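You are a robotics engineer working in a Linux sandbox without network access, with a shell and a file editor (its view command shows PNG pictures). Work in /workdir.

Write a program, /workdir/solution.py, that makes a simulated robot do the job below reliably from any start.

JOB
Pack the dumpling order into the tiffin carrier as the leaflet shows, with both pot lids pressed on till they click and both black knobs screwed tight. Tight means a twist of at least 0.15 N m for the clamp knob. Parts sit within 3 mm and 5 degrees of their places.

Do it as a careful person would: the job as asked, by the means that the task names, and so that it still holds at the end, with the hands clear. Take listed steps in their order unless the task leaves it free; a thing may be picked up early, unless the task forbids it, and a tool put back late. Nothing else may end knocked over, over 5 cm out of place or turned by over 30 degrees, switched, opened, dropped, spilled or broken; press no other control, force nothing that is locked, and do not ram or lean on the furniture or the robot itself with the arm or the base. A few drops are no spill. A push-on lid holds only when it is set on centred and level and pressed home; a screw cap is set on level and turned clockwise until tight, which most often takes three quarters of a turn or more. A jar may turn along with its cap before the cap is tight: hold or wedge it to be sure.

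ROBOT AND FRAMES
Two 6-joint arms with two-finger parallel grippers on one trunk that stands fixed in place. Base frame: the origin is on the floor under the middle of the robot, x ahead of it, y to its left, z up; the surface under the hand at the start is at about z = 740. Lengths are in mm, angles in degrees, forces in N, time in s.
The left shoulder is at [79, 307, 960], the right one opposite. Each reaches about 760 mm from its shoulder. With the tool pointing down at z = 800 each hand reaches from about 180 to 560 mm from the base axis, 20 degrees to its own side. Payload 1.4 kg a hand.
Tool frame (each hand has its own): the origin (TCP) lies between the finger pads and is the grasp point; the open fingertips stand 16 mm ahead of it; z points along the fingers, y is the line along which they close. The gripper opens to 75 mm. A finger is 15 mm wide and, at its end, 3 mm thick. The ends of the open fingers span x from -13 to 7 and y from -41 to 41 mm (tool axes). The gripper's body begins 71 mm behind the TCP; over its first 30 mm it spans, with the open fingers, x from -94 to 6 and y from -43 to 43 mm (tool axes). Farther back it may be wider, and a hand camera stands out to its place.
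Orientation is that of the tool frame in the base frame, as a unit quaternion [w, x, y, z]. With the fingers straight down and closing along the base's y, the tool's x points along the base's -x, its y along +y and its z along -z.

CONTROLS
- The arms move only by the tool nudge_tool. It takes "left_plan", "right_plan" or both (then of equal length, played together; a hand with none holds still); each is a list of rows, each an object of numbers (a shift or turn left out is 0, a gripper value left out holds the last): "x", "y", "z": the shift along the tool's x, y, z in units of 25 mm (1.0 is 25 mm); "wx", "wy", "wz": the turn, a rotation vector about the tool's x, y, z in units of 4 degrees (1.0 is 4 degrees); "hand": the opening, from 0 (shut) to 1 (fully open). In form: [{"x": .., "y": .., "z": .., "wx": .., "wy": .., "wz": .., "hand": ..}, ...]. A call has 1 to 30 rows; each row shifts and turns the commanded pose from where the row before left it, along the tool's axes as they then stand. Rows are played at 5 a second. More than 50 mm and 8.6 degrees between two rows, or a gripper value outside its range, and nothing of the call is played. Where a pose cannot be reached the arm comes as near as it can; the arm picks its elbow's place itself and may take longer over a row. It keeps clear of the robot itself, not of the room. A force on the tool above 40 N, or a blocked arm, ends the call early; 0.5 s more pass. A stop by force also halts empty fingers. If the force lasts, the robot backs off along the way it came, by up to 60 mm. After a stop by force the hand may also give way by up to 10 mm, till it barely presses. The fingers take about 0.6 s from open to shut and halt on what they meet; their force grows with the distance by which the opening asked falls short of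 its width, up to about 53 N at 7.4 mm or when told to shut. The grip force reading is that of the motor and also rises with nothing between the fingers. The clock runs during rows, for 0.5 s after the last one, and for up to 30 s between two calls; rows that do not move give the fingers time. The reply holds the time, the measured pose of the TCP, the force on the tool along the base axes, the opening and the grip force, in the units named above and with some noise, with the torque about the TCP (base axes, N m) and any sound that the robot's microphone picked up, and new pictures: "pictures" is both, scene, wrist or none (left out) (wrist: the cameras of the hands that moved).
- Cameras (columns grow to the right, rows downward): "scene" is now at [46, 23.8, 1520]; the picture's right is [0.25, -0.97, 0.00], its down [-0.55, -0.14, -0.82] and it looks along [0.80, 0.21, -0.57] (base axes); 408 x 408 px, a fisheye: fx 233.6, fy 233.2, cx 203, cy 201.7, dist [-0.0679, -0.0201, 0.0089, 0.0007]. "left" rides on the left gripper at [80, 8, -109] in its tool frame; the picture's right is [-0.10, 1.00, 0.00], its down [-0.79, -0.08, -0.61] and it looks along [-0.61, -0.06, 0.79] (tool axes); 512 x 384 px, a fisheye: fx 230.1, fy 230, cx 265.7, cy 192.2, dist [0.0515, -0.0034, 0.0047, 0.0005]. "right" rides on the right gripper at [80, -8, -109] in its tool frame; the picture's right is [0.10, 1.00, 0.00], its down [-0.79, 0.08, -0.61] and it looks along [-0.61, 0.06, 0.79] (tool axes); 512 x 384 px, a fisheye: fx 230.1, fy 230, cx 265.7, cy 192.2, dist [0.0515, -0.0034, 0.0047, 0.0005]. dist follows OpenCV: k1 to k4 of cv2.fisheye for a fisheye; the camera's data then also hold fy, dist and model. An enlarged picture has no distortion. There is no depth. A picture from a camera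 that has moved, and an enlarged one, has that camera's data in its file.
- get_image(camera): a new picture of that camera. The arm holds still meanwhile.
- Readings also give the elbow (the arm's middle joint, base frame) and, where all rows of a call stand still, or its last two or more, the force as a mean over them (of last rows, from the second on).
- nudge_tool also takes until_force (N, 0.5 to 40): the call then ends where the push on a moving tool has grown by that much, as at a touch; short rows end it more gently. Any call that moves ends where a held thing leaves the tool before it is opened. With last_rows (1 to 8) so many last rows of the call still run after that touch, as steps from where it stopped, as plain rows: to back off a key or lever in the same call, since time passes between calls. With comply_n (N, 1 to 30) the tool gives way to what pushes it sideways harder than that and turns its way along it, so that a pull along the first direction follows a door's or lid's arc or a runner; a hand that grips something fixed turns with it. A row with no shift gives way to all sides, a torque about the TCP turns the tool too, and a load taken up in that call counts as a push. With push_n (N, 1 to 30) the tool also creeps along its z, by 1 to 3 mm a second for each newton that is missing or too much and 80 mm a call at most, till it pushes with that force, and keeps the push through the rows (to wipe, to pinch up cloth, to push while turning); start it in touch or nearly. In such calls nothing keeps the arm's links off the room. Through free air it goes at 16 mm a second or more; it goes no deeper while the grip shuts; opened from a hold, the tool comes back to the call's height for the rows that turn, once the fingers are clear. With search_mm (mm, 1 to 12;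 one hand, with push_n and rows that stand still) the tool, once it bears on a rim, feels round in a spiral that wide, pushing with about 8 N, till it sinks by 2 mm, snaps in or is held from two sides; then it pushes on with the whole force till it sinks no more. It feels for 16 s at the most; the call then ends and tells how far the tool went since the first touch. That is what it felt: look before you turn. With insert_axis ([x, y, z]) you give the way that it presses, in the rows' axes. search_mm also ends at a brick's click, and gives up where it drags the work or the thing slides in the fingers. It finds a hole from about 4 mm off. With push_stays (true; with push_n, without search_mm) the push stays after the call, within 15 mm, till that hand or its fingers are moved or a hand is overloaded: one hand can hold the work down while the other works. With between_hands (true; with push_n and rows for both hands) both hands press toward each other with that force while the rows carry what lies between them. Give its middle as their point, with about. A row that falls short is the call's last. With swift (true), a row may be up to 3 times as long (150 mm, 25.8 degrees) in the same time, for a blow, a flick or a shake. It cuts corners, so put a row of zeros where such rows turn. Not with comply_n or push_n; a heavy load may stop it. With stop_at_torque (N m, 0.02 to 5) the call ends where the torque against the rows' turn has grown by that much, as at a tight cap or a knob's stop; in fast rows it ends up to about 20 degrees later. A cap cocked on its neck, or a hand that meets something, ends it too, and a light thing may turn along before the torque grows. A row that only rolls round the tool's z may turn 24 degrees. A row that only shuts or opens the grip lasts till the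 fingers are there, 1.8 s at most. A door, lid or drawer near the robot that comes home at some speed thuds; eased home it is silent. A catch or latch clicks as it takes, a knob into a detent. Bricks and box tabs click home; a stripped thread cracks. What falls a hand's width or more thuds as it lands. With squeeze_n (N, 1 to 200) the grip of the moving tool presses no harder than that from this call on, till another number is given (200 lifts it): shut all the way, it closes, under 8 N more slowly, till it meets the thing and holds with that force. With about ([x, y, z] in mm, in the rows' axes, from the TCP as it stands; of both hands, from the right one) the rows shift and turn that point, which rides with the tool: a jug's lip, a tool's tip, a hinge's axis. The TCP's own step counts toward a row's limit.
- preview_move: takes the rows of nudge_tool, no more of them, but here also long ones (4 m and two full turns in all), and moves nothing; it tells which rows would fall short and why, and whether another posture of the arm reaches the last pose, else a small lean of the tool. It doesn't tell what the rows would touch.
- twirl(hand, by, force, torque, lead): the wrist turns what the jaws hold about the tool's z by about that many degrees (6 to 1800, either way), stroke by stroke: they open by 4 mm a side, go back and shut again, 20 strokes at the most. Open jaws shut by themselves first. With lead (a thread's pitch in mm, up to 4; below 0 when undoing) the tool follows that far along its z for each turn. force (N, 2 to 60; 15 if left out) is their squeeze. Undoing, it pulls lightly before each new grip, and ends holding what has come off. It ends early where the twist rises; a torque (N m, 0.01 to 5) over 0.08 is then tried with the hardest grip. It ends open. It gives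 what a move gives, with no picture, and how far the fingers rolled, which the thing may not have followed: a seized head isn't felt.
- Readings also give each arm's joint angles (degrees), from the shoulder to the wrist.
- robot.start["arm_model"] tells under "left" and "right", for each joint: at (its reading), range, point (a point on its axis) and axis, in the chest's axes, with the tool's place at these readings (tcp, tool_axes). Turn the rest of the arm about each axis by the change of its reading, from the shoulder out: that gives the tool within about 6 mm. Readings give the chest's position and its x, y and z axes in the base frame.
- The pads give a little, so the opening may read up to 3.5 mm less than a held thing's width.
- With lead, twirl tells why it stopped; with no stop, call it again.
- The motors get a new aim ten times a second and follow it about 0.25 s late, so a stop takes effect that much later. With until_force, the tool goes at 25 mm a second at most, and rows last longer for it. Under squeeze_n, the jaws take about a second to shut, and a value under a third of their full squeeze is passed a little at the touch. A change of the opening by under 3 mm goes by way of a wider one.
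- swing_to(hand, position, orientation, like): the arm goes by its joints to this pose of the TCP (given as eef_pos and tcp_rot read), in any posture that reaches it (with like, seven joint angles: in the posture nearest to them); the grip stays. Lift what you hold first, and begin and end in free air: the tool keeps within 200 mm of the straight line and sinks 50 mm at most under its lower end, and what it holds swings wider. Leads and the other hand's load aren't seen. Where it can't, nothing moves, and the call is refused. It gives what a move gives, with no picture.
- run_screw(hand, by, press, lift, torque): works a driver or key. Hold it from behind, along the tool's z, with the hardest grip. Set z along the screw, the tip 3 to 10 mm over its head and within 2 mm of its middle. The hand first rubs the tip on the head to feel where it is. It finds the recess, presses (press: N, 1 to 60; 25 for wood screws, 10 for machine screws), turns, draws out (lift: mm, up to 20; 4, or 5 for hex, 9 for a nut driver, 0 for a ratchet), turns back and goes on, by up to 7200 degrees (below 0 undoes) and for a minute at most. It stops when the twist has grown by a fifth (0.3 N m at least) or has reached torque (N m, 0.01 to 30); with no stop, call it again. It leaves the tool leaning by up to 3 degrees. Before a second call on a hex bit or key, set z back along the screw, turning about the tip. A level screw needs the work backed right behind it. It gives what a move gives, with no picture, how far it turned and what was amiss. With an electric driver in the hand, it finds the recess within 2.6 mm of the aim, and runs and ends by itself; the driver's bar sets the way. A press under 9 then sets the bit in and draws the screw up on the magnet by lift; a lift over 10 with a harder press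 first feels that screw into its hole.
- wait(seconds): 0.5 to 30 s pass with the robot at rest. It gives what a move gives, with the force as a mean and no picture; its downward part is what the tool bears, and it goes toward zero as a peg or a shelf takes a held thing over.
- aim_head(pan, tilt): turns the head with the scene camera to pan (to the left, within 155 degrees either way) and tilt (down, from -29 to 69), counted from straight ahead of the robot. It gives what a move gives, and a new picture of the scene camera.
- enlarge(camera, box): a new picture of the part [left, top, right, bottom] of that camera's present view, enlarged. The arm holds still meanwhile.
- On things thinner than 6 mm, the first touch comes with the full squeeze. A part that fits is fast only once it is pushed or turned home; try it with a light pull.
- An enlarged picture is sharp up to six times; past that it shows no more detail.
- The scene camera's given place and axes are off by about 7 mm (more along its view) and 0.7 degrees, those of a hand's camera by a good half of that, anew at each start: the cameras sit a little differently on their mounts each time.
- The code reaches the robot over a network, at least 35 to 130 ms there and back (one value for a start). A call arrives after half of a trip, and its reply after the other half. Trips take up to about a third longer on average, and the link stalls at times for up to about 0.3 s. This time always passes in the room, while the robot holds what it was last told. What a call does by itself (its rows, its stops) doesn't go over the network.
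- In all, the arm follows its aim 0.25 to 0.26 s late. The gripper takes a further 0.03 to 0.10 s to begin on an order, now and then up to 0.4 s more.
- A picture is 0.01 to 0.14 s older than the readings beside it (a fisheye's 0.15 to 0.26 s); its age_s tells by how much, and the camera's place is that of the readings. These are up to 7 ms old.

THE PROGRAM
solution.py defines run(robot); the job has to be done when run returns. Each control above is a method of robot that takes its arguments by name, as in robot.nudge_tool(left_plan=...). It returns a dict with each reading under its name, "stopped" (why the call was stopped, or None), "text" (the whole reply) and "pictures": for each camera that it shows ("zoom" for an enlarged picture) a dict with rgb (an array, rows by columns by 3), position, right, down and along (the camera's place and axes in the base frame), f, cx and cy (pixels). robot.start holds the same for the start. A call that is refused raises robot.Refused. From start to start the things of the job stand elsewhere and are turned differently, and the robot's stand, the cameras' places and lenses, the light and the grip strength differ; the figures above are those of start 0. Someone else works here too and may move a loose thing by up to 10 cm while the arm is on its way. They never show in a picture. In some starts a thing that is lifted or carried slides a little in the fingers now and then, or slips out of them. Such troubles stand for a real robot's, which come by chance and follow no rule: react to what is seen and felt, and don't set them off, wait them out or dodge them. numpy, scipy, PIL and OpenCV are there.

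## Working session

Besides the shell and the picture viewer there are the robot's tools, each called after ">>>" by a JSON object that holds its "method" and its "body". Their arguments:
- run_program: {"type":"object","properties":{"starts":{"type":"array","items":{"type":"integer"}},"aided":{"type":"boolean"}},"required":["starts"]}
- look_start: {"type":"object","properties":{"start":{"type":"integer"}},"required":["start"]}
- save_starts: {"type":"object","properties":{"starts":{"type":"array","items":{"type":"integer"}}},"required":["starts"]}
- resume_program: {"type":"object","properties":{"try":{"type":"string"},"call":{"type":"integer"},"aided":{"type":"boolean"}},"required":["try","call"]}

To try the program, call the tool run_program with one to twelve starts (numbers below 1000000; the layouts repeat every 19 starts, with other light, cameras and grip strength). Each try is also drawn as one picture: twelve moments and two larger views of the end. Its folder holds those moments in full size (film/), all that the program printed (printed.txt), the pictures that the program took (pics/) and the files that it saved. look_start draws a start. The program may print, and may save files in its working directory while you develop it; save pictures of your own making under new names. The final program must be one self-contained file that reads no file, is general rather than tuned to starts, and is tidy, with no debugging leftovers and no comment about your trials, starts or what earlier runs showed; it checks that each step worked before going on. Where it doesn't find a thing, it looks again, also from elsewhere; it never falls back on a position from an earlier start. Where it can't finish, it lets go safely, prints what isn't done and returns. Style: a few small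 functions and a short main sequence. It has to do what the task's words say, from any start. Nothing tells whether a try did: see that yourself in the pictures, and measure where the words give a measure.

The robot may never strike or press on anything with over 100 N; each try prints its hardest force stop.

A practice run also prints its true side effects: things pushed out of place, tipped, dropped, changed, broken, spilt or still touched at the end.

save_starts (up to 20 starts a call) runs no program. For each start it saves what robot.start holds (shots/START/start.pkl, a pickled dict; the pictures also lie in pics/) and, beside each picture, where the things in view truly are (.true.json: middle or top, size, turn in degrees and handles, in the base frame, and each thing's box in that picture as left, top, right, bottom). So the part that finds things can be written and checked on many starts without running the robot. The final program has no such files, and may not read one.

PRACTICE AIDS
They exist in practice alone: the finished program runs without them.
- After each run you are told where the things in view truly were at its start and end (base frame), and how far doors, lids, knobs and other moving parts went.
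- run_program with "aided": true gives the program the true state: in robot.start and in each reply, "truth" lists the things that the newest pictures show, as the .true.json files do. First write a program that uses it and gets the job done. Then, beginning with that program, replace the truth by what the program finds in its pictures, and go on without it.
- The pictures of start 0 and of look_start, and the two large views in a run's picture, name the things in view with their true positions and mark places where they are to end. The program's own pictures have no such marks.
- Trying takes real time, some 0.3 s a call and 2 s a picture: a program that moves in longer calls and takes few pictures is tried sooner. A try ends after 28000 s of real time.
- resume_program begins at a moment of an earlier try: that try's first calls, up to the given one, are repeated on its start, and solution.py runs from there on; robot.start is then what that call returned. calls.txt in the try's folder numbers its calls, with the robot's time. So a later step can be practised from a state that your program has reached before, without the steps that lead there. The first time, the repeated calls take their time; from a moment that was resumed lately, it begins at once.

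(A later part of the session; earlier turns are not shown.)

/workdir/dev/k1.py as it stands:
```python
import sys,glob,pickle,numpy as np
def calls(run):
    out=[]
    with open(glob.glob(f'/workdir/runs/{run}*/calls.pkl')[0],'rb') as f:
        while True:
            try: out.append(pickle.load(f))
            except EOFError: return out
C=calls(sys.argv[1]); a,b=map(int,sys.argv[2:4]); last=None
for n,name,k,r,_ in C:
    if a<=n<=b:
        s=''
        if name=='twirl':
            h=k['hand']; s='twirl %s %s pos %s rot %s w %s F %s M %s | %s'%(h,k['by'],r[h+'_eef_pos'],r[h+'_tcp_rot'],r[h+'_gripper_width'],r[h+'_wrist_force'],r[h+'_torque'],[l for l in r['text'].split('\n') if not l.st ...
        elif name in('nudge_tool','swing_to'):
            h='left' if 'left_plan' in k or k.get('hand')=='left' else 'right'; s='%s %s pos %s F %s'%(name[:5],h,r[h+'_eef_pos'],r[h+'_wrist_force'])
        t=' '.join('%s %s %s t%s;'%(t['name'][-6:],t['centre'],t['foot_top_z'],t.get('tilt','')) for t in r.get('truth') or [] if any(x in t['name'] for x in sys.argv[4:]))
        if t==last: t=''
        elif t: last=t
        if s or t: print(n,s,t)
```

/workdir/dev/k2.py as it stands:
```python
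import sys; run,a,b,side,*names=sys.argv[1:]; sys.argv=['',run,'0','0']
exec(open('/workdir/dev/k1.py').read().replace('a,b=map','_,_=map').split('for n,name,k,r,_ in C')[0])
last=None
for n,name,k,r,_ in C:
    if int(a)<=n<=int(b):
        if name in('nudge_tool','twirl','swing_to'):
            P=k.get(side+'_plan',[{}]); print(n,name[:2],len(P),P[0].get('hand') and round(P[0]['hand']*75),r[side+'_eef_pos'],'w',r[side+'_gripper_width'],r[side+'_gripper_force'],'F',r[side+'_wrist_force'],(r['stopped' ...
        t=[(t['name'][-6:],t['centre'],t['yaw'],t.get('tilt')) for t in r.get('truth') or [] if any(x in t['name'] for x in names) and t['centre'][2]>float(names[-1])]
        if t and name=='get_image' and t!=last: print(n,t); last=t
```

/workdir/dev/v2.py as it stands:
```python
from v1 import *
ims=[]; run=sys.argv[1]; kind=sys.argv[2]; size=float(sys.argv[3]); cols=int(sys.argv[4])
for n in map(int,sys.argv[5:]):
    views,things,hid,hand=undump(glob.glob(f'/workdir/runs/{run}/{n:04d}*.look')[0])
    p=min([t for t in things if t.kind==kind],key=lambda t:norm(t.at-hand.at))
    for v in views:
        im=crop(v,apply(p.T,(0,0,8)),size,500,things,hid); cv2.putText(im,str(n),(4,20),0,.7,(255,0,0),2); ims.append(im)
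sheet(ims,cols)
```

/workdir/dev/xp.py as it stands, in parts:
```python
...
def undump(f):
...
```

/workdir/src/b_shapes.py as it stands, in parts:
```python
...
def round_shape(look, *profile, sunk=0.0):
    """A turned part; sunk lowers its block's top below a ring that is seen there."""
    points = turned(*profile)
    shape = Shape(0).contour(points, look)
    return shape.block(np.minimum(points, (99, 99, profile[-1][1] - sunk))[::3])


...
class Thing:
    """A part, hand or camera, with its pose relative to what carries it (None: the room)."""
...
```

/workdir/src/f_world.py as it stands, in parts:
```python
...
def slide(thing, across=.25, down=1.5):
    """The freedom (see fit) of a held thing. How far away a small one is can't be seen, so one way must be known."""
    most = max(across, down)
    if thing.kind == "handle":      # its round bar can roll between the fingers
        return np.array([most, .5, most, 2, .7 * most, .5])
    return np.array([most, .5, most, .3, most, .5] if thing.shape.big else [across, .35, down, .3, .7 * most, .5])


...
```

```bash
cd /workdir/dev; export OMP_NUM_THREADS=1 OPENBLAS_NUM_THREADS=1; python3 k2.py 029_start22 640 720 left lid 760 | cut -c1-200; python3 v2.py 029_start22 lid 100 4 644 647 655 693 698
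```

```text
641 nu 6 None [494.1, 500.3, 756.7] w 56.9 0.0 F [1.5, 0.5, -0.2]  
642 nu 2 0.0 [494.1, 500.4, 756.5] w 43.9 30.2 F [-1.0, -0.1, 0.8]  
643 nu 6 None [495.4, 501.0, 791.4] w 43.9 29.9 F [-0.3, -0.3, -0.2]  
644 [('ot lid', [496.0, 500.0, 780.0], -47.0, 0)]
645 nu 30 None [408.7, 63.3, 888.9] w 43.9 30.1 F [1.5, -0.2, -0.1]  
646 nu 1 None [408.7, 63.3, 888.9] w 43.9 30.3 F [0.6, 0.6, 0.1]  
647 [('ot lid', [409.0, 63.0, 875.0], 162.0, 1)]
649 nu 7 None [407.6, 67.9, 875.7] w 43.9 30.2 F [0.0, 0.9, 0.3]  
650 nu 6 None [410.9, 67.6, 880.6] w 43.9 30.4 F [-0.3, -0.8, -0.6]  
651 nu 6 None [411.8, 68.7, 878.8] w 43.9 29.4 F [-0.1, 0.6, 0.4]  
652 nu 6 None [412.4, 68.7, 879.6] w 43.9 29.4 F [-0.5, 0.1, 0.0]  
653 [('ot lid', [413.0, 69.0, 866.0], 162.0, 2)]
656 nu 2 0.0 [412.3, 68.8, 879.5] w 43.9 30.3 F [0.1, -0.5, 0.8]  
657 nu 8 None [413.7, 69.4, 912.5] w 43.9 30.4 F [-0.1, 0.5, -0.5]  
658 [('ot lid', [414.0, 68.0, 899.0], 162.0, 2)]
659 nu 30 None [442.5, 162.3, 797.1] w 43.9 30.2 F [-0.2, -0.5, 0.1]  
660 [('ot lid', [443.0, 165.0, 787.0], -92.0, 2)]
661 nu 7 None [440.8, 162.0, 775.7] w 43.9 30.1 F [-1.7, 0.4, 0.1]  
662 nu 5 None [440.1, 161.2, 766.6] w 43.9 30.5 F [-0.3, 0.0, 0.4]  
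663 nu 2 50 [440.3, 161.6, 766.1] w 49.9 0.2 F [0.4, -0.7, 0.8]  
664 nu 6 None [439.7, 161.4, 797.9] w 49.9 0.0 F [0.1, 0.6, 0.2]  
666 nu 2 58 [440.1, 161.0, 798.2] w 57.9 0.1 F [0.6, 0.2, -0.2]  
667 nu 23 None [370.7, 296.2, 1267.0] w 57.9 0.0 F [0.4, -0.7, 0.2]  
668 sw 1 None [370.7, 299.6, 1267.3] w 57.9 0.0 F [0.6, 0.3, 0.9]  
669 sw 1 None [370.5, 300.3, 1267.3] w 57.9 0.2 F [-0.3, 0.0, -0.2]  
680 nu 24 57 [449.7, 164.1, 798.8] w 57.9 0.0 F [0.0, -0.9, 0.7]  
682 nu 6 None [449.1, 164.5, 782.0] w 57.9 0.0 F [-0.7, 0.6, 0.5]  
683 nu 6 None [450.3, 165.1, 784.2] w 57.9 0.1 F [-1.9, 0.7, 0.3]  
685 nu 6 None [447.9, 166.8, 756.3] w 57.9 0.2 F [-0.2, 0.1, 1.6]  
686 nu 6 None [452.1, 164.7, 756.6] w 57.9 0.0 F [0.0, 0.5, 0.5]  
687 nu 6 None [449.5, 166.4, 756.6] w 57.9 0.0 F [-0.9, -0.9, -0.3]  
688 nu 2 0.0 [449.0, 166.5, 756.1] w 43.9 28.8 F [0.0, -0.2, 1.8]  
689 nu 6 None [451.3, 166.7, 789.5] w 43.9 29.4 F [0.2, 0.5, -0.8]  
690 [('ot lid', [453.0, 168.0, 778.0], -92.0, 0)]
691 nu 29 None [410.5, 65.5, 890.3] w 43.9 29.5 F [0.1, 0.4, 0.3]  
692 [('ot lid', [410.0, 64.0, 876.0], 162.0, 1)]
694 nu 6 None [410.8, 64.7, 873.3] w 43.9 30.1 F [-0.4, 1.2, 1.1]  
695 nu 6 None [412.1, 65.9, 874.3] w 43.9 29.5 F [0.6, 0.6, 0.7]  
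696 [('ot lid', [412.0, 65.0, 860.0], 162.0, 0)]
699 nu 7 None [413.5, 73.4, 877.3] w 43.9 29.2 F [0.2, 0.5, 0.4]  
700 nu 6 None [414.9, 72.4, 877.8] w 43.9 30.1 F [0.2, -0.7, 0.3]  
701 [('ot lid', [415.0, 71.0, 865.0], 162.0, 3)]
704 nu 8 None [415.0, 73.1, 872.0] w 43.9 29.4 F [0.4, -1.6, 6.2]  
705 nu 2 50 [414.4, 73.2, 873.0] w 49.9 0.0 F [-0.7, -0.4, -0.2]  
706 nu 7 None [416.4, 76.1, 906.7] w 49.9 0.1 F [-1.2, 0.3, -1.1]  
707 nu 8 0.0 [412.3, 62.7, 907.2] w 0.0 37.7 F [-1.1, 0.2, 0.9]  
708 [('ot lid', [413.0, 71.0, 855.0], 163.0, 14)]
709 nu 6 None [411.7, 67.4, 900.4] w 0.0 38.4 F [-0.4, 0.4, -0.2]  
711 nu 6 None [411.4, 66.4, 880.0] w 0.0 37.9 F [-0.1, -0.9, 2.1]  
712 nu 6 None [412.0, 67.7, 879.5] w 0.0 38.5 F [2.0, -2.5, 6.5]  
713 nu 6 None [411.9, 67.4, 879.3] w 0.0 38.4 F [0.0, -0.7, 6.2]  
714 nu 6 None [412.1, 67.3, 878.4] w 0.0 37.9 F [-1.3, -1.2, 11.5]  
715 nu 4 None [412.3, 67.2, 878.0] w 0.0 38.0 F [-0.9, -0.8, 12.7]  
716 nu 4 None [412.2, 66.9, 877.5] w 0.0 38.4 F [-1.3, -1.0, 15.5]  
717 nu 12 None [415.1, 70.1, 927.4] w 0.0 38.2 F [0.3, -0.2, -0.1]  
718 nu 2 8 [414.0, 69.6, 928.6] w 8.1 0.1 F [0.1, -0.3, -0.9]  
719 nu 28 None [375.0, 300.7, 1266.0] w 8.1 0.0 F [-0.2, -0.4, 0.9]  
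720 sw 1 None [375.0, 299.9, 1266.1] w 8.1 0.0 F [0.2, -0.3, -0.8]  
```

View /workdir/pics/a.png

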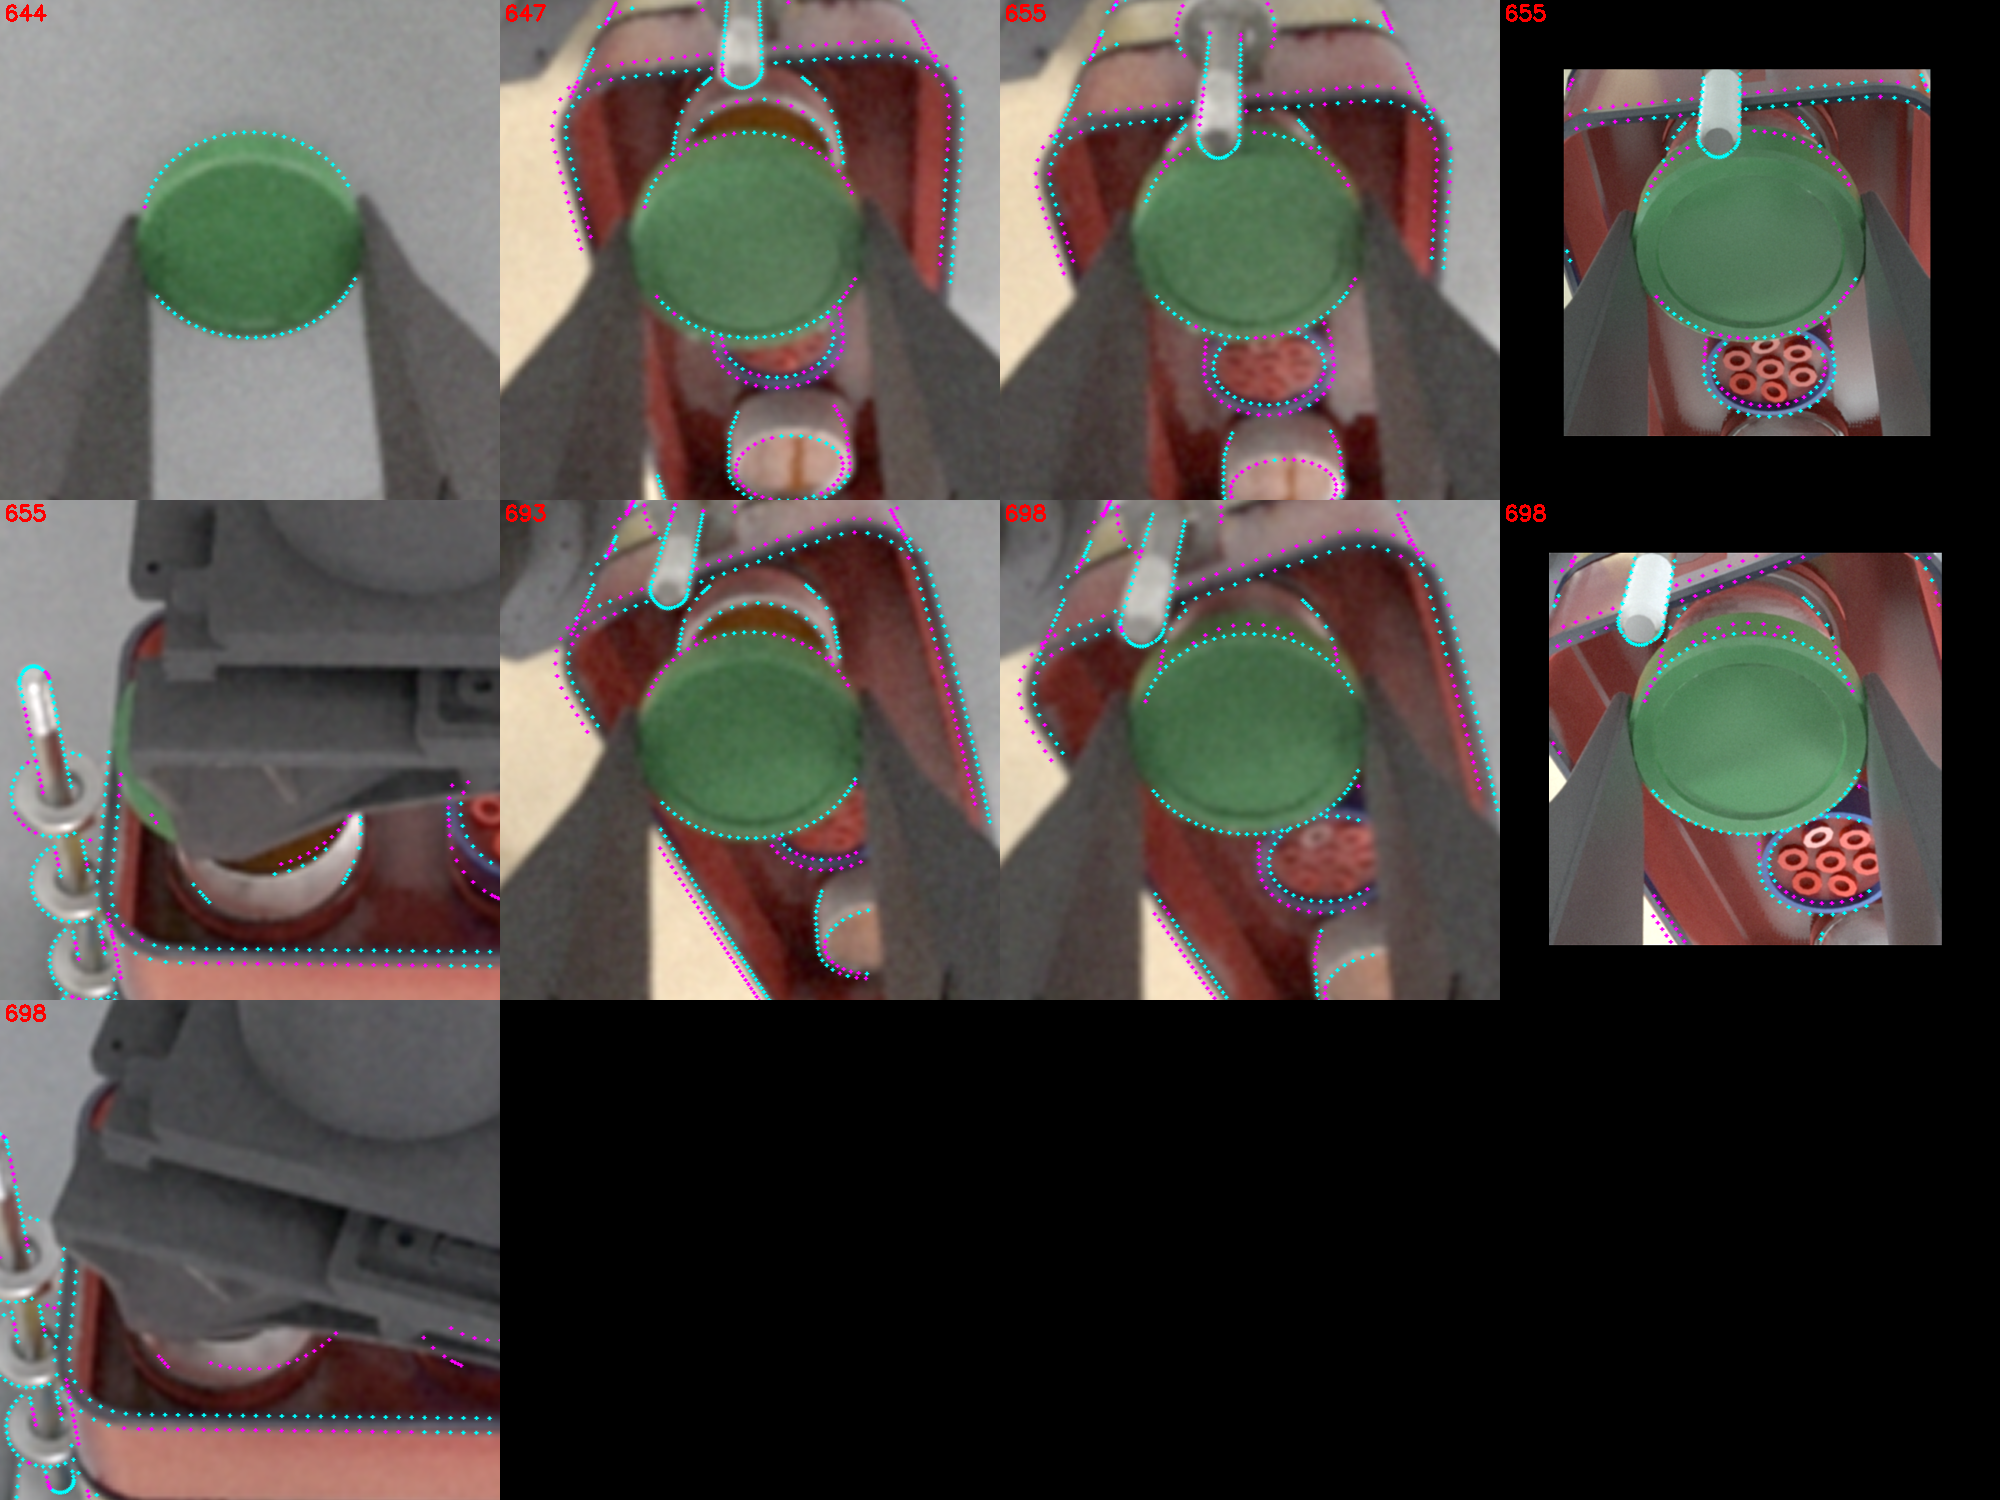

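```bash
cd /workdir/dev; export OMP_NUM_THREADS=1 OPENBLAS_NUM_THREADS=1; cat > u9.py <<'EOF'
from load import *
def samples(kind,pat='02[4-9]*'):
    S=[]
    for run in sorted(glob.glob('/workdir/runs/'+pat)):
        ref=None
        for f in sorted(glob.glob(run+'/*.look')):
            if not any(k in f for k in ('pick_up_check_held','align_check_held','_cap')): continue
            d=pickle.load(open(f,'rb'))
            if not any(k==kind and h for k,T,h,p in d['things']): continue
            views,things,hid,hand=undump(f); t=[t for t in things if t.held][0]
            if 'pick_up' in f: ref=t.local; continue
            if ref is not None: S.append((run[-11:],f.split('/')[-1][:4],views,t,hid,hand,ref))
    return S
def trial(name,shape,S,show=False):
    R=[]
    for run,n,views,t,hid,hand,ref in S:
        t.shape=shape; pads=Thing('pads',np.eye(4)); pads.parent=hand; t.parent,t.local=pads,ref
        vs=[v for v in views if v.camera.parent]
        for reach in (5.5,2): sh=fit(vs,[t],hid,{pads:slide(t)},reach)[t]
        R.append([sh[0],pads.local[0,3],pads.local[2,3]])
    R=np.array(R); runs=[s[0] for s in S]
    print(name,'share %.2f min %.2f'%(R[:,0].mean(),R[:,0].min()),'dz mean %.2f sd %.2f'%(R[:,2].mean(),R[:,2].std()))
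    if show:
        for r in sorted(set(runs)): print('  ',r,*['%.2f/%.1f'%(a,c) for (a,b,c),q in zip(R,runs) if q==r])
if __name__=='__main__':
    S=samples('lid'); print(len(S))
    prof=((44.7, 0), (45, 9), (44, 10))
    for g in [(134,20,.3),(110,45,.15),(110,45,.25),(105,50,.2),(100,50,.25),(115,55,.2)]:
        HUES['green']=g; trial(g,round_shape('green',*prof),S,g in[(134,20,.3),(110,45,.25),(105,50,.2)])
EOF
python3 u9.py
```

```text
62
(134, 20, 0.3) share 0.70 min 0.27 dz mean -0.37 sd 0.98
   /026_start0 0.90/-0.0 0.91/-0.1 0.78/-0.7 0.73/-0.4 0.87/0.1 0.86/0.2 0.58/-0.7 0.52/-0.9 0.55/-1.0
   027_start21 0.73/-0.5 0.68/-0.4 0.54/-0.4 1.00/0.4 1.00/0.4 0.82/-0.2 0.89/-0.3 0.83/-0.4 0.83/-0.2
   029_start22 0.27/-0.2 0.40/-0.4 0.58/-0.4 0.63/-0.2 0.61/-0.2 0.51/-0.9 0.79/-0.6 0.36/-0.7 0.39/-0.8 0.49/2.0 0.34/0.5 0.45/2.1 0.62/0.7 0.69/0.7 0.56/-0.5 0.62/-0.3
   029_start24 0.91/-0.2 0.91/-0.2 0.78/-0.5 0.77/-0.3 0.84/0.2 0.83/0.3 0.51/-0.7 0.84/-0.7 0.80/-0.7 0.50/-3.3 0.50/-3.3 0.46/-3.6 0.45/-3.4
   029_start25 0.98/0.2 0.98/0.2 0.86/-0.4 0.80/0.1 0.79/0.1 0.64/-0.6 0.67/-0.9
   029_start30 0.89/-0.1 0.89/-0.0 0.74/-0.3 0.96/0.4 0.96/0.5 0.62/-0.6 0.62/-0.5 0.77/-0.6
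(110, 45, 0.15) share 0.85 min 0.52 dz mean -0.40 sd 1.15
(110, 45, 0.25) share 0.85 min 0.52 dz mean -0.39 sd 1.10
   /026_start0 0.93/-0.1 0.93/-0.2 0.90/-0.7 0.93/-0.7 0.85/0.4 0.87/0.4 0.94/-0.8 0.85/-0.8 0.90/-0.7
   027_start21 0.77/0.3 0.80/0.2 0.94/-0.7 0.96/0.1 0.94/0.0 0.95/-0.7 0.95/-0.7 0.92/-0.8 0.95/-0.7
   029_start22 0.95/-0.3 0.98/-0.2 0.95/-0.8 0.96/-0.3 0.98/-0.3 0.95/-1.0 0.98/-1.0 0.52/0.6 0.56/0.6 0.68/2.0 0.65/1.6 0.54/1.8 0.56/0.8 0.58/0.8 0.58/-0.6 0.58/-0.6
   029_start24 0.89/-0.2 0.91/-0.1 0.93/-0.5 0.92/-0.6 0.92/0.5 0.90/0.5 0.95/-0.7 0.97/-1.0 0.96/-0.8 0.52/-3.5 0.52/-3.5 0.55/-4.0 0.55/-3.7
   029_start25 1.00/0.2 1.00/0.2 0.89/-0.8 0.87/0.1 0.87/0.1 0.97/-1.0 0.96/-1.0
   029_start30 0.93/-0.0 0.95/0.0 0.95/-0.6 0.91/0.6 0.88/0.6 0.96/-0.7 0.95/-0.5 0.96/-0.7
(105, 50, 0.2) share 0.85 min 0.52 dz mean -0.44 sd 1.13
   /026_start0 0.93/-0.2 0.93/-0.2 0.89/-0.8 0.92/-0.7 0.84/0.4 0.87/0.4 0.96/-1.1 0.87/-1.0 0.94/-0.9
   027_start21 0.75/0.2 0.77/0.2 0.95/-0.8 0.94/0.1 0.94/0.0 0.95/-0.8 0.95/-0.7 0.92/-0.9 0.95/-0.7
   029_start22 0.95/-0.3 0.95/-0.3 0.95/-0.9 0.96/-0.4 0.96/-0.3 0.95/-1.1 0.99/-1.1 0.60/0.3 0.64/0.4 0.71/2.1 0.73/1.6 0.68/2.2 0.54/0.8 0.53/0.8 0.57/-0.6 0.59/-0.6
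   029_start24 0.89/-0.2 0.93/-0.1 0.91/-0.5 0.91/-0.7 0.88/0.5 0.90/0.5 0.98/-0.8 0.97/-1.0 0.99/-0.9 0.52/-3.5 0.53/-3.5 0.56/-4.1 0.55/-3.9
   029_start25 1.00/0.2 1.00/0.1 0.89/-0.8 0.85/0.1 0.85/0.1 0.95/-1.1 0.96/-1.1
   029_start30 0.89/-0.0 0.89/0.1 0.95/-0.7 0.89/0.6 0.88/0.6 0.96/-0.9 0.97/-0.8 0.96/-0.8
(100, 50, 0.25) share 0.85 min 0.50 dz mean -0.43 sd 1.10
(115, 55, 0.2) share 0.86 min 0.52 dz mean -0.43 sd 1.13
```

```bash
cd /workdir; awk '/== step 12/{f=1} /== step 14/{f=0} f' runs/029_start24/log.txt | cut -c1-200; cd dev;  python3 k2.py 029_start24 680 760 right lid 760 | cut -c1-200 | head -70
```

```text
== step 12 lid -55.0 [639] t=1055
-- pick lid [366.9 -279.6 740.0 -0.7] right cost 0.0 tilt 0 [0.0 0.0 18.0]
[642] reach_for_see 0.91 r [-0.3 0.1 1.1 -0.2 0.0 0.1] | lid 1.00 [-0.0 0.0 -0.0 0.0 0.0 0.0]
    arrive 1 miss 0.3 
[644] reach_for_see 0.84 r [-0.3 -0.3 0.3 -0.1 -0.1 -0.1] | lid 0.94 [-0.1 -0.4 -0.0 0.0 0.0 0.0]
[648] pick_up_check_held 0.87 r [0.3 0.9 -0.2 -0.1 0.1 0.1] | pads 1.00 [-1.0 -0.0 0.6 -0.0 0.3 0.0]
   width 43.9
[650] h_cap 0.68 r [-2.0 1.4 0.0 0.0 -0.1 -0.2] | pot 0.96 [-0.2 0.2 0.0 -0.0 -0.0 -0.0] | pads 0.91 [-1.0 0.3 0.5 -0.1 0.4 0.0]
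[651] align_check_held 0.69 r [0.1 -0.1 -0.1 0.0 0.0 0.0] | pads 0.91 [-1.0 0.3 0.4 -0.1 0.6 0.0]
    arrive 2 miss 0.9 
[656] align_check_held 0.69 r [1.3 -0.4 -1.1 0.1 -0.1 -0.4] | pads 0.75 [-1.0 0.5 -0.1 -0.1 0.2 -0.0]
    arrive 3 miss 0.5 
[662] align_check_held 0.72 r [0.0 0.4 -0.0 0.2 0.1 0.2] | pads 0.77 [-0.9 0.5 0.1 -0.0 -0.2 -0.0]
   [663] ['heard: snap']
    let go [663] hand [367.1 -56.0 855.7] F [-0.8, -1.8, 0.1] M [0.0, 0.01, 0.02] w 43.9 [-55.4 -0.2 18.6] tilt 0.1
-- lies lid [-55.5 0.3 20.0 0.0] world [366.1 -55.2 839.0 90.8]
== step 13 lid 55.0 [665] t=1098
-- pick lid [389.6 -165.8 740.0 -0.0] right cost 0.0 tilt 0 [0.0 0.0 18.0]
[667] reach_for_see 0.70 r [-0.2 -1.3 0.5 0.1 0.3 0.0] | lid 0.99 [-0.2 0.5 0.0 -0.0 0.0 0.0] LOW dish 0.17/58
    arrive 3 miss 1.0 
[671] reach_for_see 0.76 r [0.3 0.7 0.2 0.1 -0.1 0.0] | lid 0.99 [0.1 -0.3 -0.0 -0.0 0.0 -0.0] LOW dish 0.22/28
    arrive 1 miss 0.4 
[676] pick_up_check_held 0.70 r [-0.1 -0.5 0.2 -0.1 0.2 -0.1] | pads 1.00 [-0.5 0.1 -0.6 -0.1 0.2 -0.0] LOW dish 0.19/58
   width 43.9
[679] h_cap 0.65 r [0.0 -0.6 -1.1 -0.1 -0.3 -0.1] | pot 0.95 [-0.3 0.4 0.0 -0.0 -0.0 -0.0] | pads 0.84 [-0.6 0.2 -0.4 -0.1 -0.0 -0.0]
[680] align_check_held 0.66 r [-0.0 0.0 -0.1 -0.0 -0.0 -0.0] | pads 0.84 [-0.7 0.3 -0.1 -0.0 -0.2 -0.0]
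    arrive 4 miss 0.6 
   IN HAND lid [-7.2 0.1 6.1 -0.0 1.6 -0.0]
[687] align_check_held 0.62 r [0.2 -0.1 -0.9 0.2 -0.1 -0.1] | pads 0.74 [-7.8 0.7 6.3 -0.2 1.8 0.0]
    arrive 4 miss 1.2 [-1.1 -0.1 -1.1 -0.0 -0.1 0.1]
[694] align_check_held 0.61 r [-0.2 -0.2 -0.2 0.2 0.3 -0.0] | pads 0.53 [-7.8 0.5 5.4 -0.2 2.9 -0.0]
    arrive 4 miss 0.4 
[701] align_check_held 0.62 r [-0.1 0.4 0.1 0.0 0.0 -0.0] | pads 0.54 [-7.8 0.5 4.9 -0.2 4.0 -0.0]
    let go [702] hand [358.6 63.2 870.0] F [-0.4, -0.4, 4.5] M [0.06, 0.07, -0.01] w 43.9 [56.5 1.8 28.5] tilt 1.2
[708] reach_for_see 0.58 l [1.2 1.5 -3.1 -0.3 -0.5 0.1] | lid 0.44 [3.0 3.4 -0.0 -0.0 0.0 -0.0]
    arrive 1 miss 1.2 
[710] reach_for_see 0.59 l [0.1 0.1 0.6 0.0 0.1 0.1] | lid 0.45 [-0.8 0.2 0.0 -0.0 0.0 0.0]
    arrive 2 miss 2.1 [0.2 -0.0 3.7 0.0 -0.3 -0.2]
Setback [717] the lid doesn't click ['pack', 'cap']
[731] survey 19 {}
== step 13 lid 55.0 [731] t=1190
-- pick lid [360.6 58.4 839.0 -74.4] left cost 0.0 tilt 0 [0.0 0.0 18.0]
[733] reach_for_see 0.51 l [0.2 0.7 1.0 -0.1 0.1 -0.1] | lid 0.44 [-1.0 -1.5 -0.0 0.0 -0.0 -0.0] LOW lid 0.04/39
    arrive 1 miss 1.3 
[735] reach_for_see 0.51 l [0.4 0.3 0.4 0.0 -0.1 0.1] | lid 0.40 [0.1 0.1 -0.0 0.0 0.0 -0.0] LOW lid 0.01/36
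[739] pick_up_check_held 0.58 l [-1.6 0.2 0.8 -0.1 -0.0 -0.2] | pads 0.50 [2.7 -0.1 -1.1 0.0 0.9 0.0] LOW cover 0.22/63 LOW lid 0.19/30
   width 44.2
[741] h_cap 0.60 l [-1.6 -1.9 -1.0 0.1 -0.4 -0.2] | pot 0.97 [-0.2 0.3 0.0 0.0 -0.0 -0.0] | pads 0.48 [2.5 -0.1 -4.2 -0.0 0.2 0.0]
[742] align_check_held 0.59 l [0.0 -0.1 -0.0 0.0 -0.0 0.0] | pads 0.50 [2.5 -0.2 -4.4 -0.0 0.2 0.0]
    arrive 2 miss 0.7 
[747] align_check_held 0.61 l [0.0 0.2 0.7 -0.0 0.0 -0.0] | pads 0.51 [2.5 0.3 -5.2 -0.1 1.2 0.0] LOW cover 0.19/156
    arrive 2 miss 0.6 
[752] align_check_held 0.61 l [0.1 0.3 -0.0 0.0 0.1 -0.1] | pads 0.53 [2.6 0.6 -6.2 -0.2 2.4 0.0] LOW cover 0.25/183
    let go [753] hand [367.8 51.1 854.0] F [2.3, -0.3, 2.0] M [-0.01, -0.01, 0.02] w 44.2 [52.1 -0.8 23.0] tilt 0.7
[757] reach_for_see 0.58 l [1.1 0.9 1.1 -0.0 0.3 0.1] | lid 0.63 [-2.4 0.2 0.0 0.0 0.0 -0.0]
    arrive 1 miss 0.4 
[759] reach_for_see 0.60 l [-0.0 0.5 0.4 -0.1 0.2 0.0] | lid 0.67 [0.2 -0.2 0.0 0.0 0.0 0.0] LOW blue tin 0.23/35
   [761] ['heard: snap']
-- lies lid [52.8 1.0 20.0 -135.0] world [363.7 53.8 839.0 -44.2]
680 [('ot lid', [371.0, 54.0, 875.0], 21.0, 0)]
681 nu 6 None [369.0, 51.7, 868.9] w 43.9 27.7 F [0.8, 0.4, -0.4]  
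682 nu 6 None [371.7, 52.4, 871.7] w 43.9 26.9 F [0.0, 0.0, 0.6]  
683 nu 6 None [370.4, 51.7, 870.0] w 43.9 28.1 F [0.4, -0.1, -0.2]  
684 nu 6 None [371.0, 51.9, 869.5] w 43.9 27.9 F [-0.5, 0.0, 0.5]  
685 [('ot lid', [371.0, 55.0, 857.0], 21.0, 1)]
688 nu 7 None [366.9, 57.3, 876.0] w 43.9 28.2 F [0.3, -0.3, 0.2]  
689 nu 6 None [365.8, 58.8, 876.8] w 43.9 28.0 F [-0.4, -0.8, 0.5]  
690 nu 6 None [365.5, 57.9, 877.3] w 43.9 28.0 F [0.2, 0.5, -0.7]  
691 nu 6 None [365.4, 57.9, 876.3] w 43.9 28.4 F [-0.8, -0.2, 1.1]  
692 [('ot lid', [365.0, 61.0, 864.0], 21.0, 2)]
695 nu 6 None [366.4, 57.5, 876.0] w 43.9 28.5 F [-1.4, -0.3, 1.1]  
696 nu 6 None [365.9, 58.9, 875.6] w 43.9 27.9 F [1.5, -0.7, 0.6]  
697 nu 6 None [367.3, 58.2, 879.6] w 43.9 27.5 F [0.3, 0.3, 0.1]  
698 nu 6 None [366.5, 58.2, 876.6] w 43.9 28.1 F [-0.3, 0.3, -0.2]  
699 [('ot lid', [366.0, 62.0, 864.0], 21.0, 3)]
702 nu 8 None [366.1, 58.8, 872.5] w 43.9 27.8 F [-0.4, -0.4, 4.5]  
703 nu 2 50 [366.7, 59.5, 871.7] w 49.9 0.1 F [0.0, -1.4, 3.4]  
704 nu 7 None [365.4, 59.6, 904.1] w 49.9 0.0 F [0.6, 0.1, -0.3]  
705 nu 24 None [370.0, -299.7, 1271.7] w 49.9 0.2 F [0.6, 0.1, 1.1]  
706 sw 1 None [370.0, -299.7, 1271.6] w 49.9 0.1 F [0.8, -0.4, 0.5]  
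707 nu 1 None [370.0, -299.8, 1271.5] w 49.9 0.1 F [-0.2, -0.1, 1.1]  
708 [('ot lid', [368.0, 63.0, 855.0], 20.0, 14)]
709 nu 1 None [370.0, -299.8, 1271.4] w 49.9 0.2 F [0.4, -0.3, 0.1]  
711 nu 1 None [370.0, -299.9, 1271.3] w 49.9 0.0 F [0.3, 0.6, 0.4]  
712 nu 1 None [370.1, -299.9, 1271.3] w 49.9 0.1 F [0.9, 0.3, 0.7]  
713 nu 1 None [370.1, -299.9, 1271.2] w 49.9 0.0 F [0.9, -0.1, -0.5]  
714 nu 1 None [370.1, -299.9, 1271.2] w 49.9 0.0 F [0.0, -0.1, 0.8]  
715 nu 1 None [370.1, -299.9, 1271.2] w 49.9 0.1 F [0.3, 1.3, 1.1]  
716 nu 1 None [370.2, -300.0, 1270.8] w 49.9 0.2 F [0.2, 0.0, 0.6]  
717 nu 1 None [370.2, -300.0, 1270.8] w 49.9 0.1 F [0.2, 0.6, 0.9]  
718 nu 1 None [370.2, -300.0, 1270.7] w 49.9 0.2 F [0.3, 0.1, -0.1]  
719 nu 1 None [370.2, -300.1, 1270.6] w 49.9 0.1 F [-0.6, -0.2, 0.4]  
720 sw 1 None [370.2, -300.1, 1270.6] w 49.9 0.1 F [0.0, -0.3, 0.1]  
721 sw 1 None [370.1, -299.5, 1270.9] w 49.9 0.1 F [-0.2, -0.9, 1.2]  
732 nu 1 None [370.3, -299.6, 1270.5] w 49.9 0.1 F [-0.3, -1.4, 0.9]  
733 [('ot lid', [368.0, 62.0, 855.0], 20.0, 14)]
734 nu 1 None [370.3, -299.6, 1270.4] w 49.9 0.0 F [0.2, 0.1, 0.4]  
736 nu 1 None [370.3, -299.6, 1270.4] w 49.9 0.0 F [-0.3, 0.0, 0.3]  
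737 nu 1 None [370.2, -299.4, 1270.4] w 49.9 0.1 F [0.4, -0.4, 0.5]  
738 nu 1 None [370.2, -299.3, 1270.4] w 49.9 0.0 F [0.5, 0.0, 0.5]  
739 [('ot lid', [364.0, 61.0, 888.0], 19.0, 13)]
740 nu 1 None [370.2, -299.3, 1270.3] w 49.9 0.1 F [-0.1, 0.3, 0.3]  
741 [('ot lid', [368.0, 56.0, 884.0], 50.0, 13)]
743 nu 1 None [370.2, -299.3, 1270.3] w 49.9 0.0 F [1.0, -0.4, 0.8]  
744 nu 1 None [370.2, -299.3, 1270.3] w 49.9 0.0 F [0.1, 0.0, 0.5]  
745 [('ot lid', [369.0, 57.0, 865.0], 50.0, 13)]
748 nu 1 None [370.2, -299.3, 1270.2] w 49.9 0.0 F [-0.1, -0.2, 1.9]  
749 nu 1 None [370.2, -299.3, 1270.2] w 49.9 0.0 F [0.0, -0.3, 1.5]  
750 [('ot lid', [370.0, 56.0, 862.0], 50.0, 12)]
753 nu 1 None [370.2, -299.3, 1270.2] w 49.9 0.1 F [-0.2, 0.1, 0.5]  
754 nu 1 None [370.2, -299.3, 1270.2] w 49.9 0.1 F [1.5, 0.0, -0.2]  
755 nu 1 None [370.2, -299.2, 1270.2] w 49.9 0.1 F [-0.1, -0.5, 0.9]  
756 nu 1 None [370.2, -299.2, 1270.1] w 49.9 0.0 F [0.7, 0.4, 0.1]  
757 [('ot lid', [372.0, 54.0, 845.0], 56.0, 0)]
758 nu 1 None [370.2, -299.2, 1270.1] w 49.9 0.1 F [-0.7, 0.7, 0.6]  
760 nu 1 None [370.2, -299.2, 1270.1] w 49.9 0.1 F [0.4, -0.2, -0.6]  
```

```bash
cd /workdir; grep -v "^\[\|arrive" runs/029_start25/log.txt | cut -c1-150 | awk '/== step 16/{exit} {print}' | grep -v "width\|let go\|^== step"; awk '/== step 18/{f=1} f' runs/029_start25/log.txt | cut -c1-330 | head -48
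```

```text
-- pick parcel [514.8 80.1 740.0 10.3] right cost 2.0 tilt 30 [-5.5 0.0 24.9]
-- lies parcel [495.5 -192.0 740.0 0.0] world [495.5 -192.0 740.0 0.0]
-- pick pot [435.4 8.1 740.0 0.4] right cost 0.0 tilt 0 [0.0 0.0 25.0]
-- lies pot [459.4 -336.0 740.0 -60.0] world [459.4 -336.0 740.0 -60.0]
-- pick pot [520.1 -122.8 740.0 0.4] right cost 0.0 tilt 0 [0.0 0.0 25.0]
-- lies pot [472.2 -479.4 740.0 -15.0] world [472.2 -479.4 740.0 -15.0]
-- pick knob [494.6 -56.1 740.0 0.3] right cost 0.0 tilt 0 [0.0 0.0 19.5]
-- lies knob [531.3 -287.8 740.0 -15.0] world [531.3 -287.8 740.0 -15.0]
== draw [656.2 22.2 740.0 110.5] -> [464.5 -15.0]
   frame [455.6 -14.1 740.0 90.6]
-- near blue tin
-- pick red tin [609.5 277.1 740.0 91.5] left cost 1.9 tilt 33 [-15.2 41.0 28.4]
-- lies red tin [617.6 48.9 740.0 -13.5] world [617.6 48.9 740.0 -13.5]
-- pick blue tin [725.2 308.0 740.0 88.1] left cost 3.6 tilt 48 [-3.2 41.0 30.9]
   IN HAND blue tin [1.1 -0.2 2.2 0.1 1.3 0.1]
   IN HAND blue tin [-1.4 0.2 2.9 0.2 -0.7 0.3]
-- home blue tin True
-- lies blue tin [0.0 0.0 7.0 0.0] world [457.9 -15.2 747.0 90.4]
-- pick parcel [480.0 267.7 740.0 169.5] left cost 0.4 tilt 10 [1.9 -0.0 24.5]
   off 1.3 [-0.1 1.3 -0.4] [455.7 -65.2 751.0 -179.7]
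-- lies parcel [-50.1 1.3 4.0 89.8] world [455.7 -65.2 751.0 -179.7]
-- pick parcel [584.1 431.3 740.0 22.6] left cost 1.0 tilt 20 [-3.8 0.0 24.9]
   off 0.5 [-0.4 0.2 0.4] [456.4 35.5 751.0 1.0]
-- lies parcel [49.6 0.2 4.0 -89.6] world [456.4 35.5 751.0 1.0]
-- pick parcel [496.4 -193.8 740.0 -0.3] right cost 0.4 tilt 10 [-1.9 0.0 24.5]
   off 1.1 [-0.7 -0.9 -0.4] [457.3 -14.7 751.0 -0.1]
-- lies parcel [-0.7 -0.9 4.0 -90.4] world [457.3 -14.7 751.0 -0.1]
-- pick yellow tin [613.5 -216.2 740.0 89.2] right cost 0.8 tilt 20 [3.1 41.0 27.5]
-- home yellow tin True
-- lies yellow tin [0.0 0.0 43.0 0.0] world [455.5 -13.9 783.0 90.1]
-- pick parcel [504.4 346.7 740.0 3.7] left cost 1.4 tilt 10 [-15.9 0.0 24.5]
   off 1.9 [-1.7 -0.8 0.2] [456.6 -65.1 787.0 1.0]
-- lies parcel [-51.7 -0.8 4.0 -89.5] world [456.6 -65.1 787.0 1.0]
-- pick parcel [477.5 450.1 740.0 114.9] left cost 1.0 tilt 20 [-3.8 0.0 24.9]
   off 0.6 [0.5 0.2 -0.1] [454.9 36.9 787.0 0.2]
-- lies parcel [50.5 0.2 4.0 -90.1] world [454.9 36.9 787.0 0.2]
-- pick parcel [477.3 174.7 740.0 102.4] left cost 1.0 tilt 20 [3.8 -0.0 24.9]
   off 0.8 [-0.5 0.6 1.1] [454.9 -14.3 787.0 -178.5]
-- lies parcel [-0.5 0.6 4.0 91.1] world [454.9 -14.3 787.0 -178.5]
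-- pick red tin [617.0 48.1 740.0 -14.3] left cost 1.8 tilt 45 [6.4 41.0 29.6]
-- home red tin True
-- lies red tin [0.0 0.0 79.0 180.0] world [456.7 -13.9 819.0 -89.6]
-- pick dish [478.6 -265.9 740.0 -0.3] right cost 0.0 tilt 0 [0.0 0.0 25.0]
   off 1.4 [-1.3 0.5 0.0] [455.8 -13.5 823.0 135.5]
-- lies dish [-1.3 0.5 4.0 -135.0] world [455.8 -13.5 823.0 135.5]
-- pick pot [458.9 -336.4 740.0 -60.0] right cost 1.3 tilt 20 [-3.8 0.0 26.4]
   follow_up knob [548.0 138.3 740.0] -> [548.0 138.3 740.0]
   off 1.9 [1.0 -1.6 -0.0] [453.6 38.8 823.0 90.4]
-- lies pot [-54.0 -1.6 4.0 180.0] world [453.6 38.8 823.0 90.4]
-- pick pot [471.6 -481.0 740.0 -15.0] right cost 0.0 tilt 0 [0.0 0.0 25.0]
   off 1.3 [-1.3 -0.2 0.0] [455.9 -68.6 823.0 -134.3]
-- lies pot [53.7 -0.2 4.0 -45.0] world [455.9 -68.6 823.0 -134.3]
-- pick lid [512.5 -419.4 740.0 0.5] right cost 1.3 tilt 20 [-3.8 0.0 19.4]
   [550] ['heard: snap']
-- lies lid [-56.6 0.2 20.0 135.0] world [455.4 42.0 839.0 45.6]
-- pick lid [528.2 -353.4 740.0 -0.1] right cost 0.0 tilt 0 [0.0 0.0 18.0]
   IN HAND lid [-5.9 0.3 4.7 -0.1 0.6 0.0]
   [587] ['heard: snap']
-- lies lid [51.3 -1.0 20.0 -135.0] world [454.7 -66.3 839.0 135.7]
-- near cover
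-- rake cover [720.9 -231.2 740.0 90.6] right tilt 46 [-100.0 -0.0 -0.0]
-- pick cover [626.5 -232.7 740.0 90.6] right cost 4.4 tilt 30 [-5.5 0.0 21.9]
-- home cover True
-- lies cover [0.0 0.0 115.0 0.0] world [455.9 -13.3 855.0 90.3]
-- pick handle [755.3 39.9 740.0 92.0] left cost 6.0 tilt 74 [27.5 5.8 37.9]
-- home handle True
-- lies handle [0.0 0.0 129.0 0.0] world [456.1 -13.1 869.0 90.5]
== step 18 knob 96.0 [735] t=1229
[738] reach_for_see 0.85 l [1.0 -0.3 -0.8 0.0 0.7 0.3] | knob 0.76 [-0.0 -0.0 -0.6 0.0 -0.0 0.0]
    arrive 2 miss 0.4 
[741] reach_for_see 0.88 l [0.1 -0.1 0.0 -0.0 0.1 -0.0] | knob 0.71 [-0.0 -0.0 -0.2 0.0 -0.0 0.0]
   twirl (260.0, False) 39.3 [454.5 82.3 891.9] ['fingers rolled: 260.0', 'strokes: 8']
Setback [744] the left hand is blocked ['turn_knob', 'back_off', 'go']
[758] survey 19 {}
== step 18 knob 96.0 [758] t=1316
[760] reach_for_see 0.86 l [-1.1 2.5 -0.2 0.1 0.1 0.5] | knob 0.74 [-0.0 -0.0 -0.8 0.0 -0.0 0.0]
    arrive 1 miss 1.3 
[762] reach_for_see 0.87 l [-0.0 0.1 0.2 -0.0 0.0 -0.1] | knob 0.69 [-0.0 -0.0 -0.2 0.0 -0.0 0.0]
    arrive 1 miss 0.3 
   twirl (200.0, False) 74.7 [456.6 86.2 894.5] ['fingers rolled: 200.0', 'strokes: 6']
Setback [766] the left hand is blocked ['turn_knob', 'back_off', 'go']
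[780] survey 19 {}
== step 18 knob 96.0 [780] t=1408
[782] reach_for_see 0.89 l [-0.9 0.3 -0.0 0.0 -0.1 0.2] | knob 0.76 [-0.0 -0.0 -1.0 0.0 -0.0 0.0]
    arrive 1 miss 0.7 
[784] reach_for_see 0.89 l [-0.7 -0.8 -0.1 -0.0 -0.1 -0.2] | knob 0.71 [-0.0 -0.0 0.0 0.0 -0.0 0.0]
    arrive 1 miss 0.6 
   twirl (170.0, False) 75.0 [451.3 85.0 891.2] ['fingers rolled: 170.0', 'strokes: 5']
[791] reach_for_see 0.90 l [0.3 0.5 0.1 0.0 0.2 0.2] | knob 0.81 [-0.0 -0.0 -0.7 0.0 -0.0 0.0]
    arrive 1 miss 0.5 
[793] reach_for_see 0.90 l [0.3 0.0 0.4 -0.1 0.1 0.0] | knob 0.76 [-0.0 -0.0 -0.1 0.0 -0.0 0.0]
   twirl (280.0, False) 39.0 [456.0 86.4 891.3] ['fingers rolled: 280.0', 'strokes: 8']
Setback [796] the left hand is blocked ['turn_knob', 'back_off', 'go']
[810] survey 19 {}
== step 18 knob 96.0 [810] t=1572
[812] reach_for_see 0.94 l [-1.2 0.2 0.4 0.0 -0.6 -0.1] | knob 0.81 [-0.0 -0.0 -0.1 0.0 -0.0 -0.0]
    arrive 1 miss 1.2 
[814] reach_for_see 0.94 l [-0.2 -0.6 -0.0 0.0 -0.1 0.0] | knob 0.83 [0.0 -0.0 0.0 0.0 0.0 -0.0]
   [816] stopped: the twist at the wrist rose to the torque asked for
   twirl (186.0, True) 74.4 [452.7 86.4 889.8] ['fingers rolled: 186.0', 'strokes: 7', 'stopped: the twist at the wrist rose to the torque asked for']
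== step 19 knob -96.0 [818] t=1664
[823] reach_for_see 0.68 r [-1.8 -1.6 0.8 0.4 0.6 -0.5] | knob 0.55 [0.0 -0.0 -1.7 0.0 0.0 -0.0]
    arrive 1 miss 1.2 
[825] reach_for_see 0.67 r [-0.2 0.2 -0.3 0.0 0.1 -0.1] | knob 0.52 [-0.0 0.0 -0.0 -0.0 -0.0 0.0]
   twirl (600.0, False) 74.7 [455.5 -107.9 889.7] ['fingers rolled: 600.0', 'strokes: 5']
[831] reach_for_see 0.71 r [-0.1 -0.4 0.4 -0.1 -0.0 0.1] | knob 0.60 [-0.0 -0.0 -1.6 0.0 0.0 0.0]
    arrive 1 miss 1.1 
[833] reach_for_see 0.69 r [0.0 0.6 -0.1 0.0 -0.0 0.1] | knob 0.62 [0.0 0.0 -0.1 -0.0 0.0 0.0]
   [835] stopped: the twist at the wrist rose to the torque asked for
   twirl (268.0, True) 75.0 [453.4 -109.1 888.3] ['fingers rolled: 268.0', 'strokes: 4', 'stopped: the twist at the wrist rose to the torque asked for']
[839] reach_for_see 0.66 r [-0.6 0.1 -0.4 -0.1 -0.3 0.0] | knob 0.48 [-0.0 -0.0 -1.6 0.0 -0.0 0.0]
    arrive 2 miss 0.5 
[842] reach_for_see 0.70 r [-0.3 0.2 0.0 -0.0 0.0 -0.0] | knob 0.64 [-0.0 0.0 0.1 -0.0 -0.0 0.0]
   twirl (571.0, False) 60.0 [451.9 -110.0 888.0] ['fingers rolled: 571.0', 'strokes: 7']
[849] reach_for_see 0.69 r [0.3 -0.2 0.4 -0.0 -0.0 -0.1] | knob 0.57 [-0.0 -0.0 -1.5 0.0 -0.0 0.0]
```

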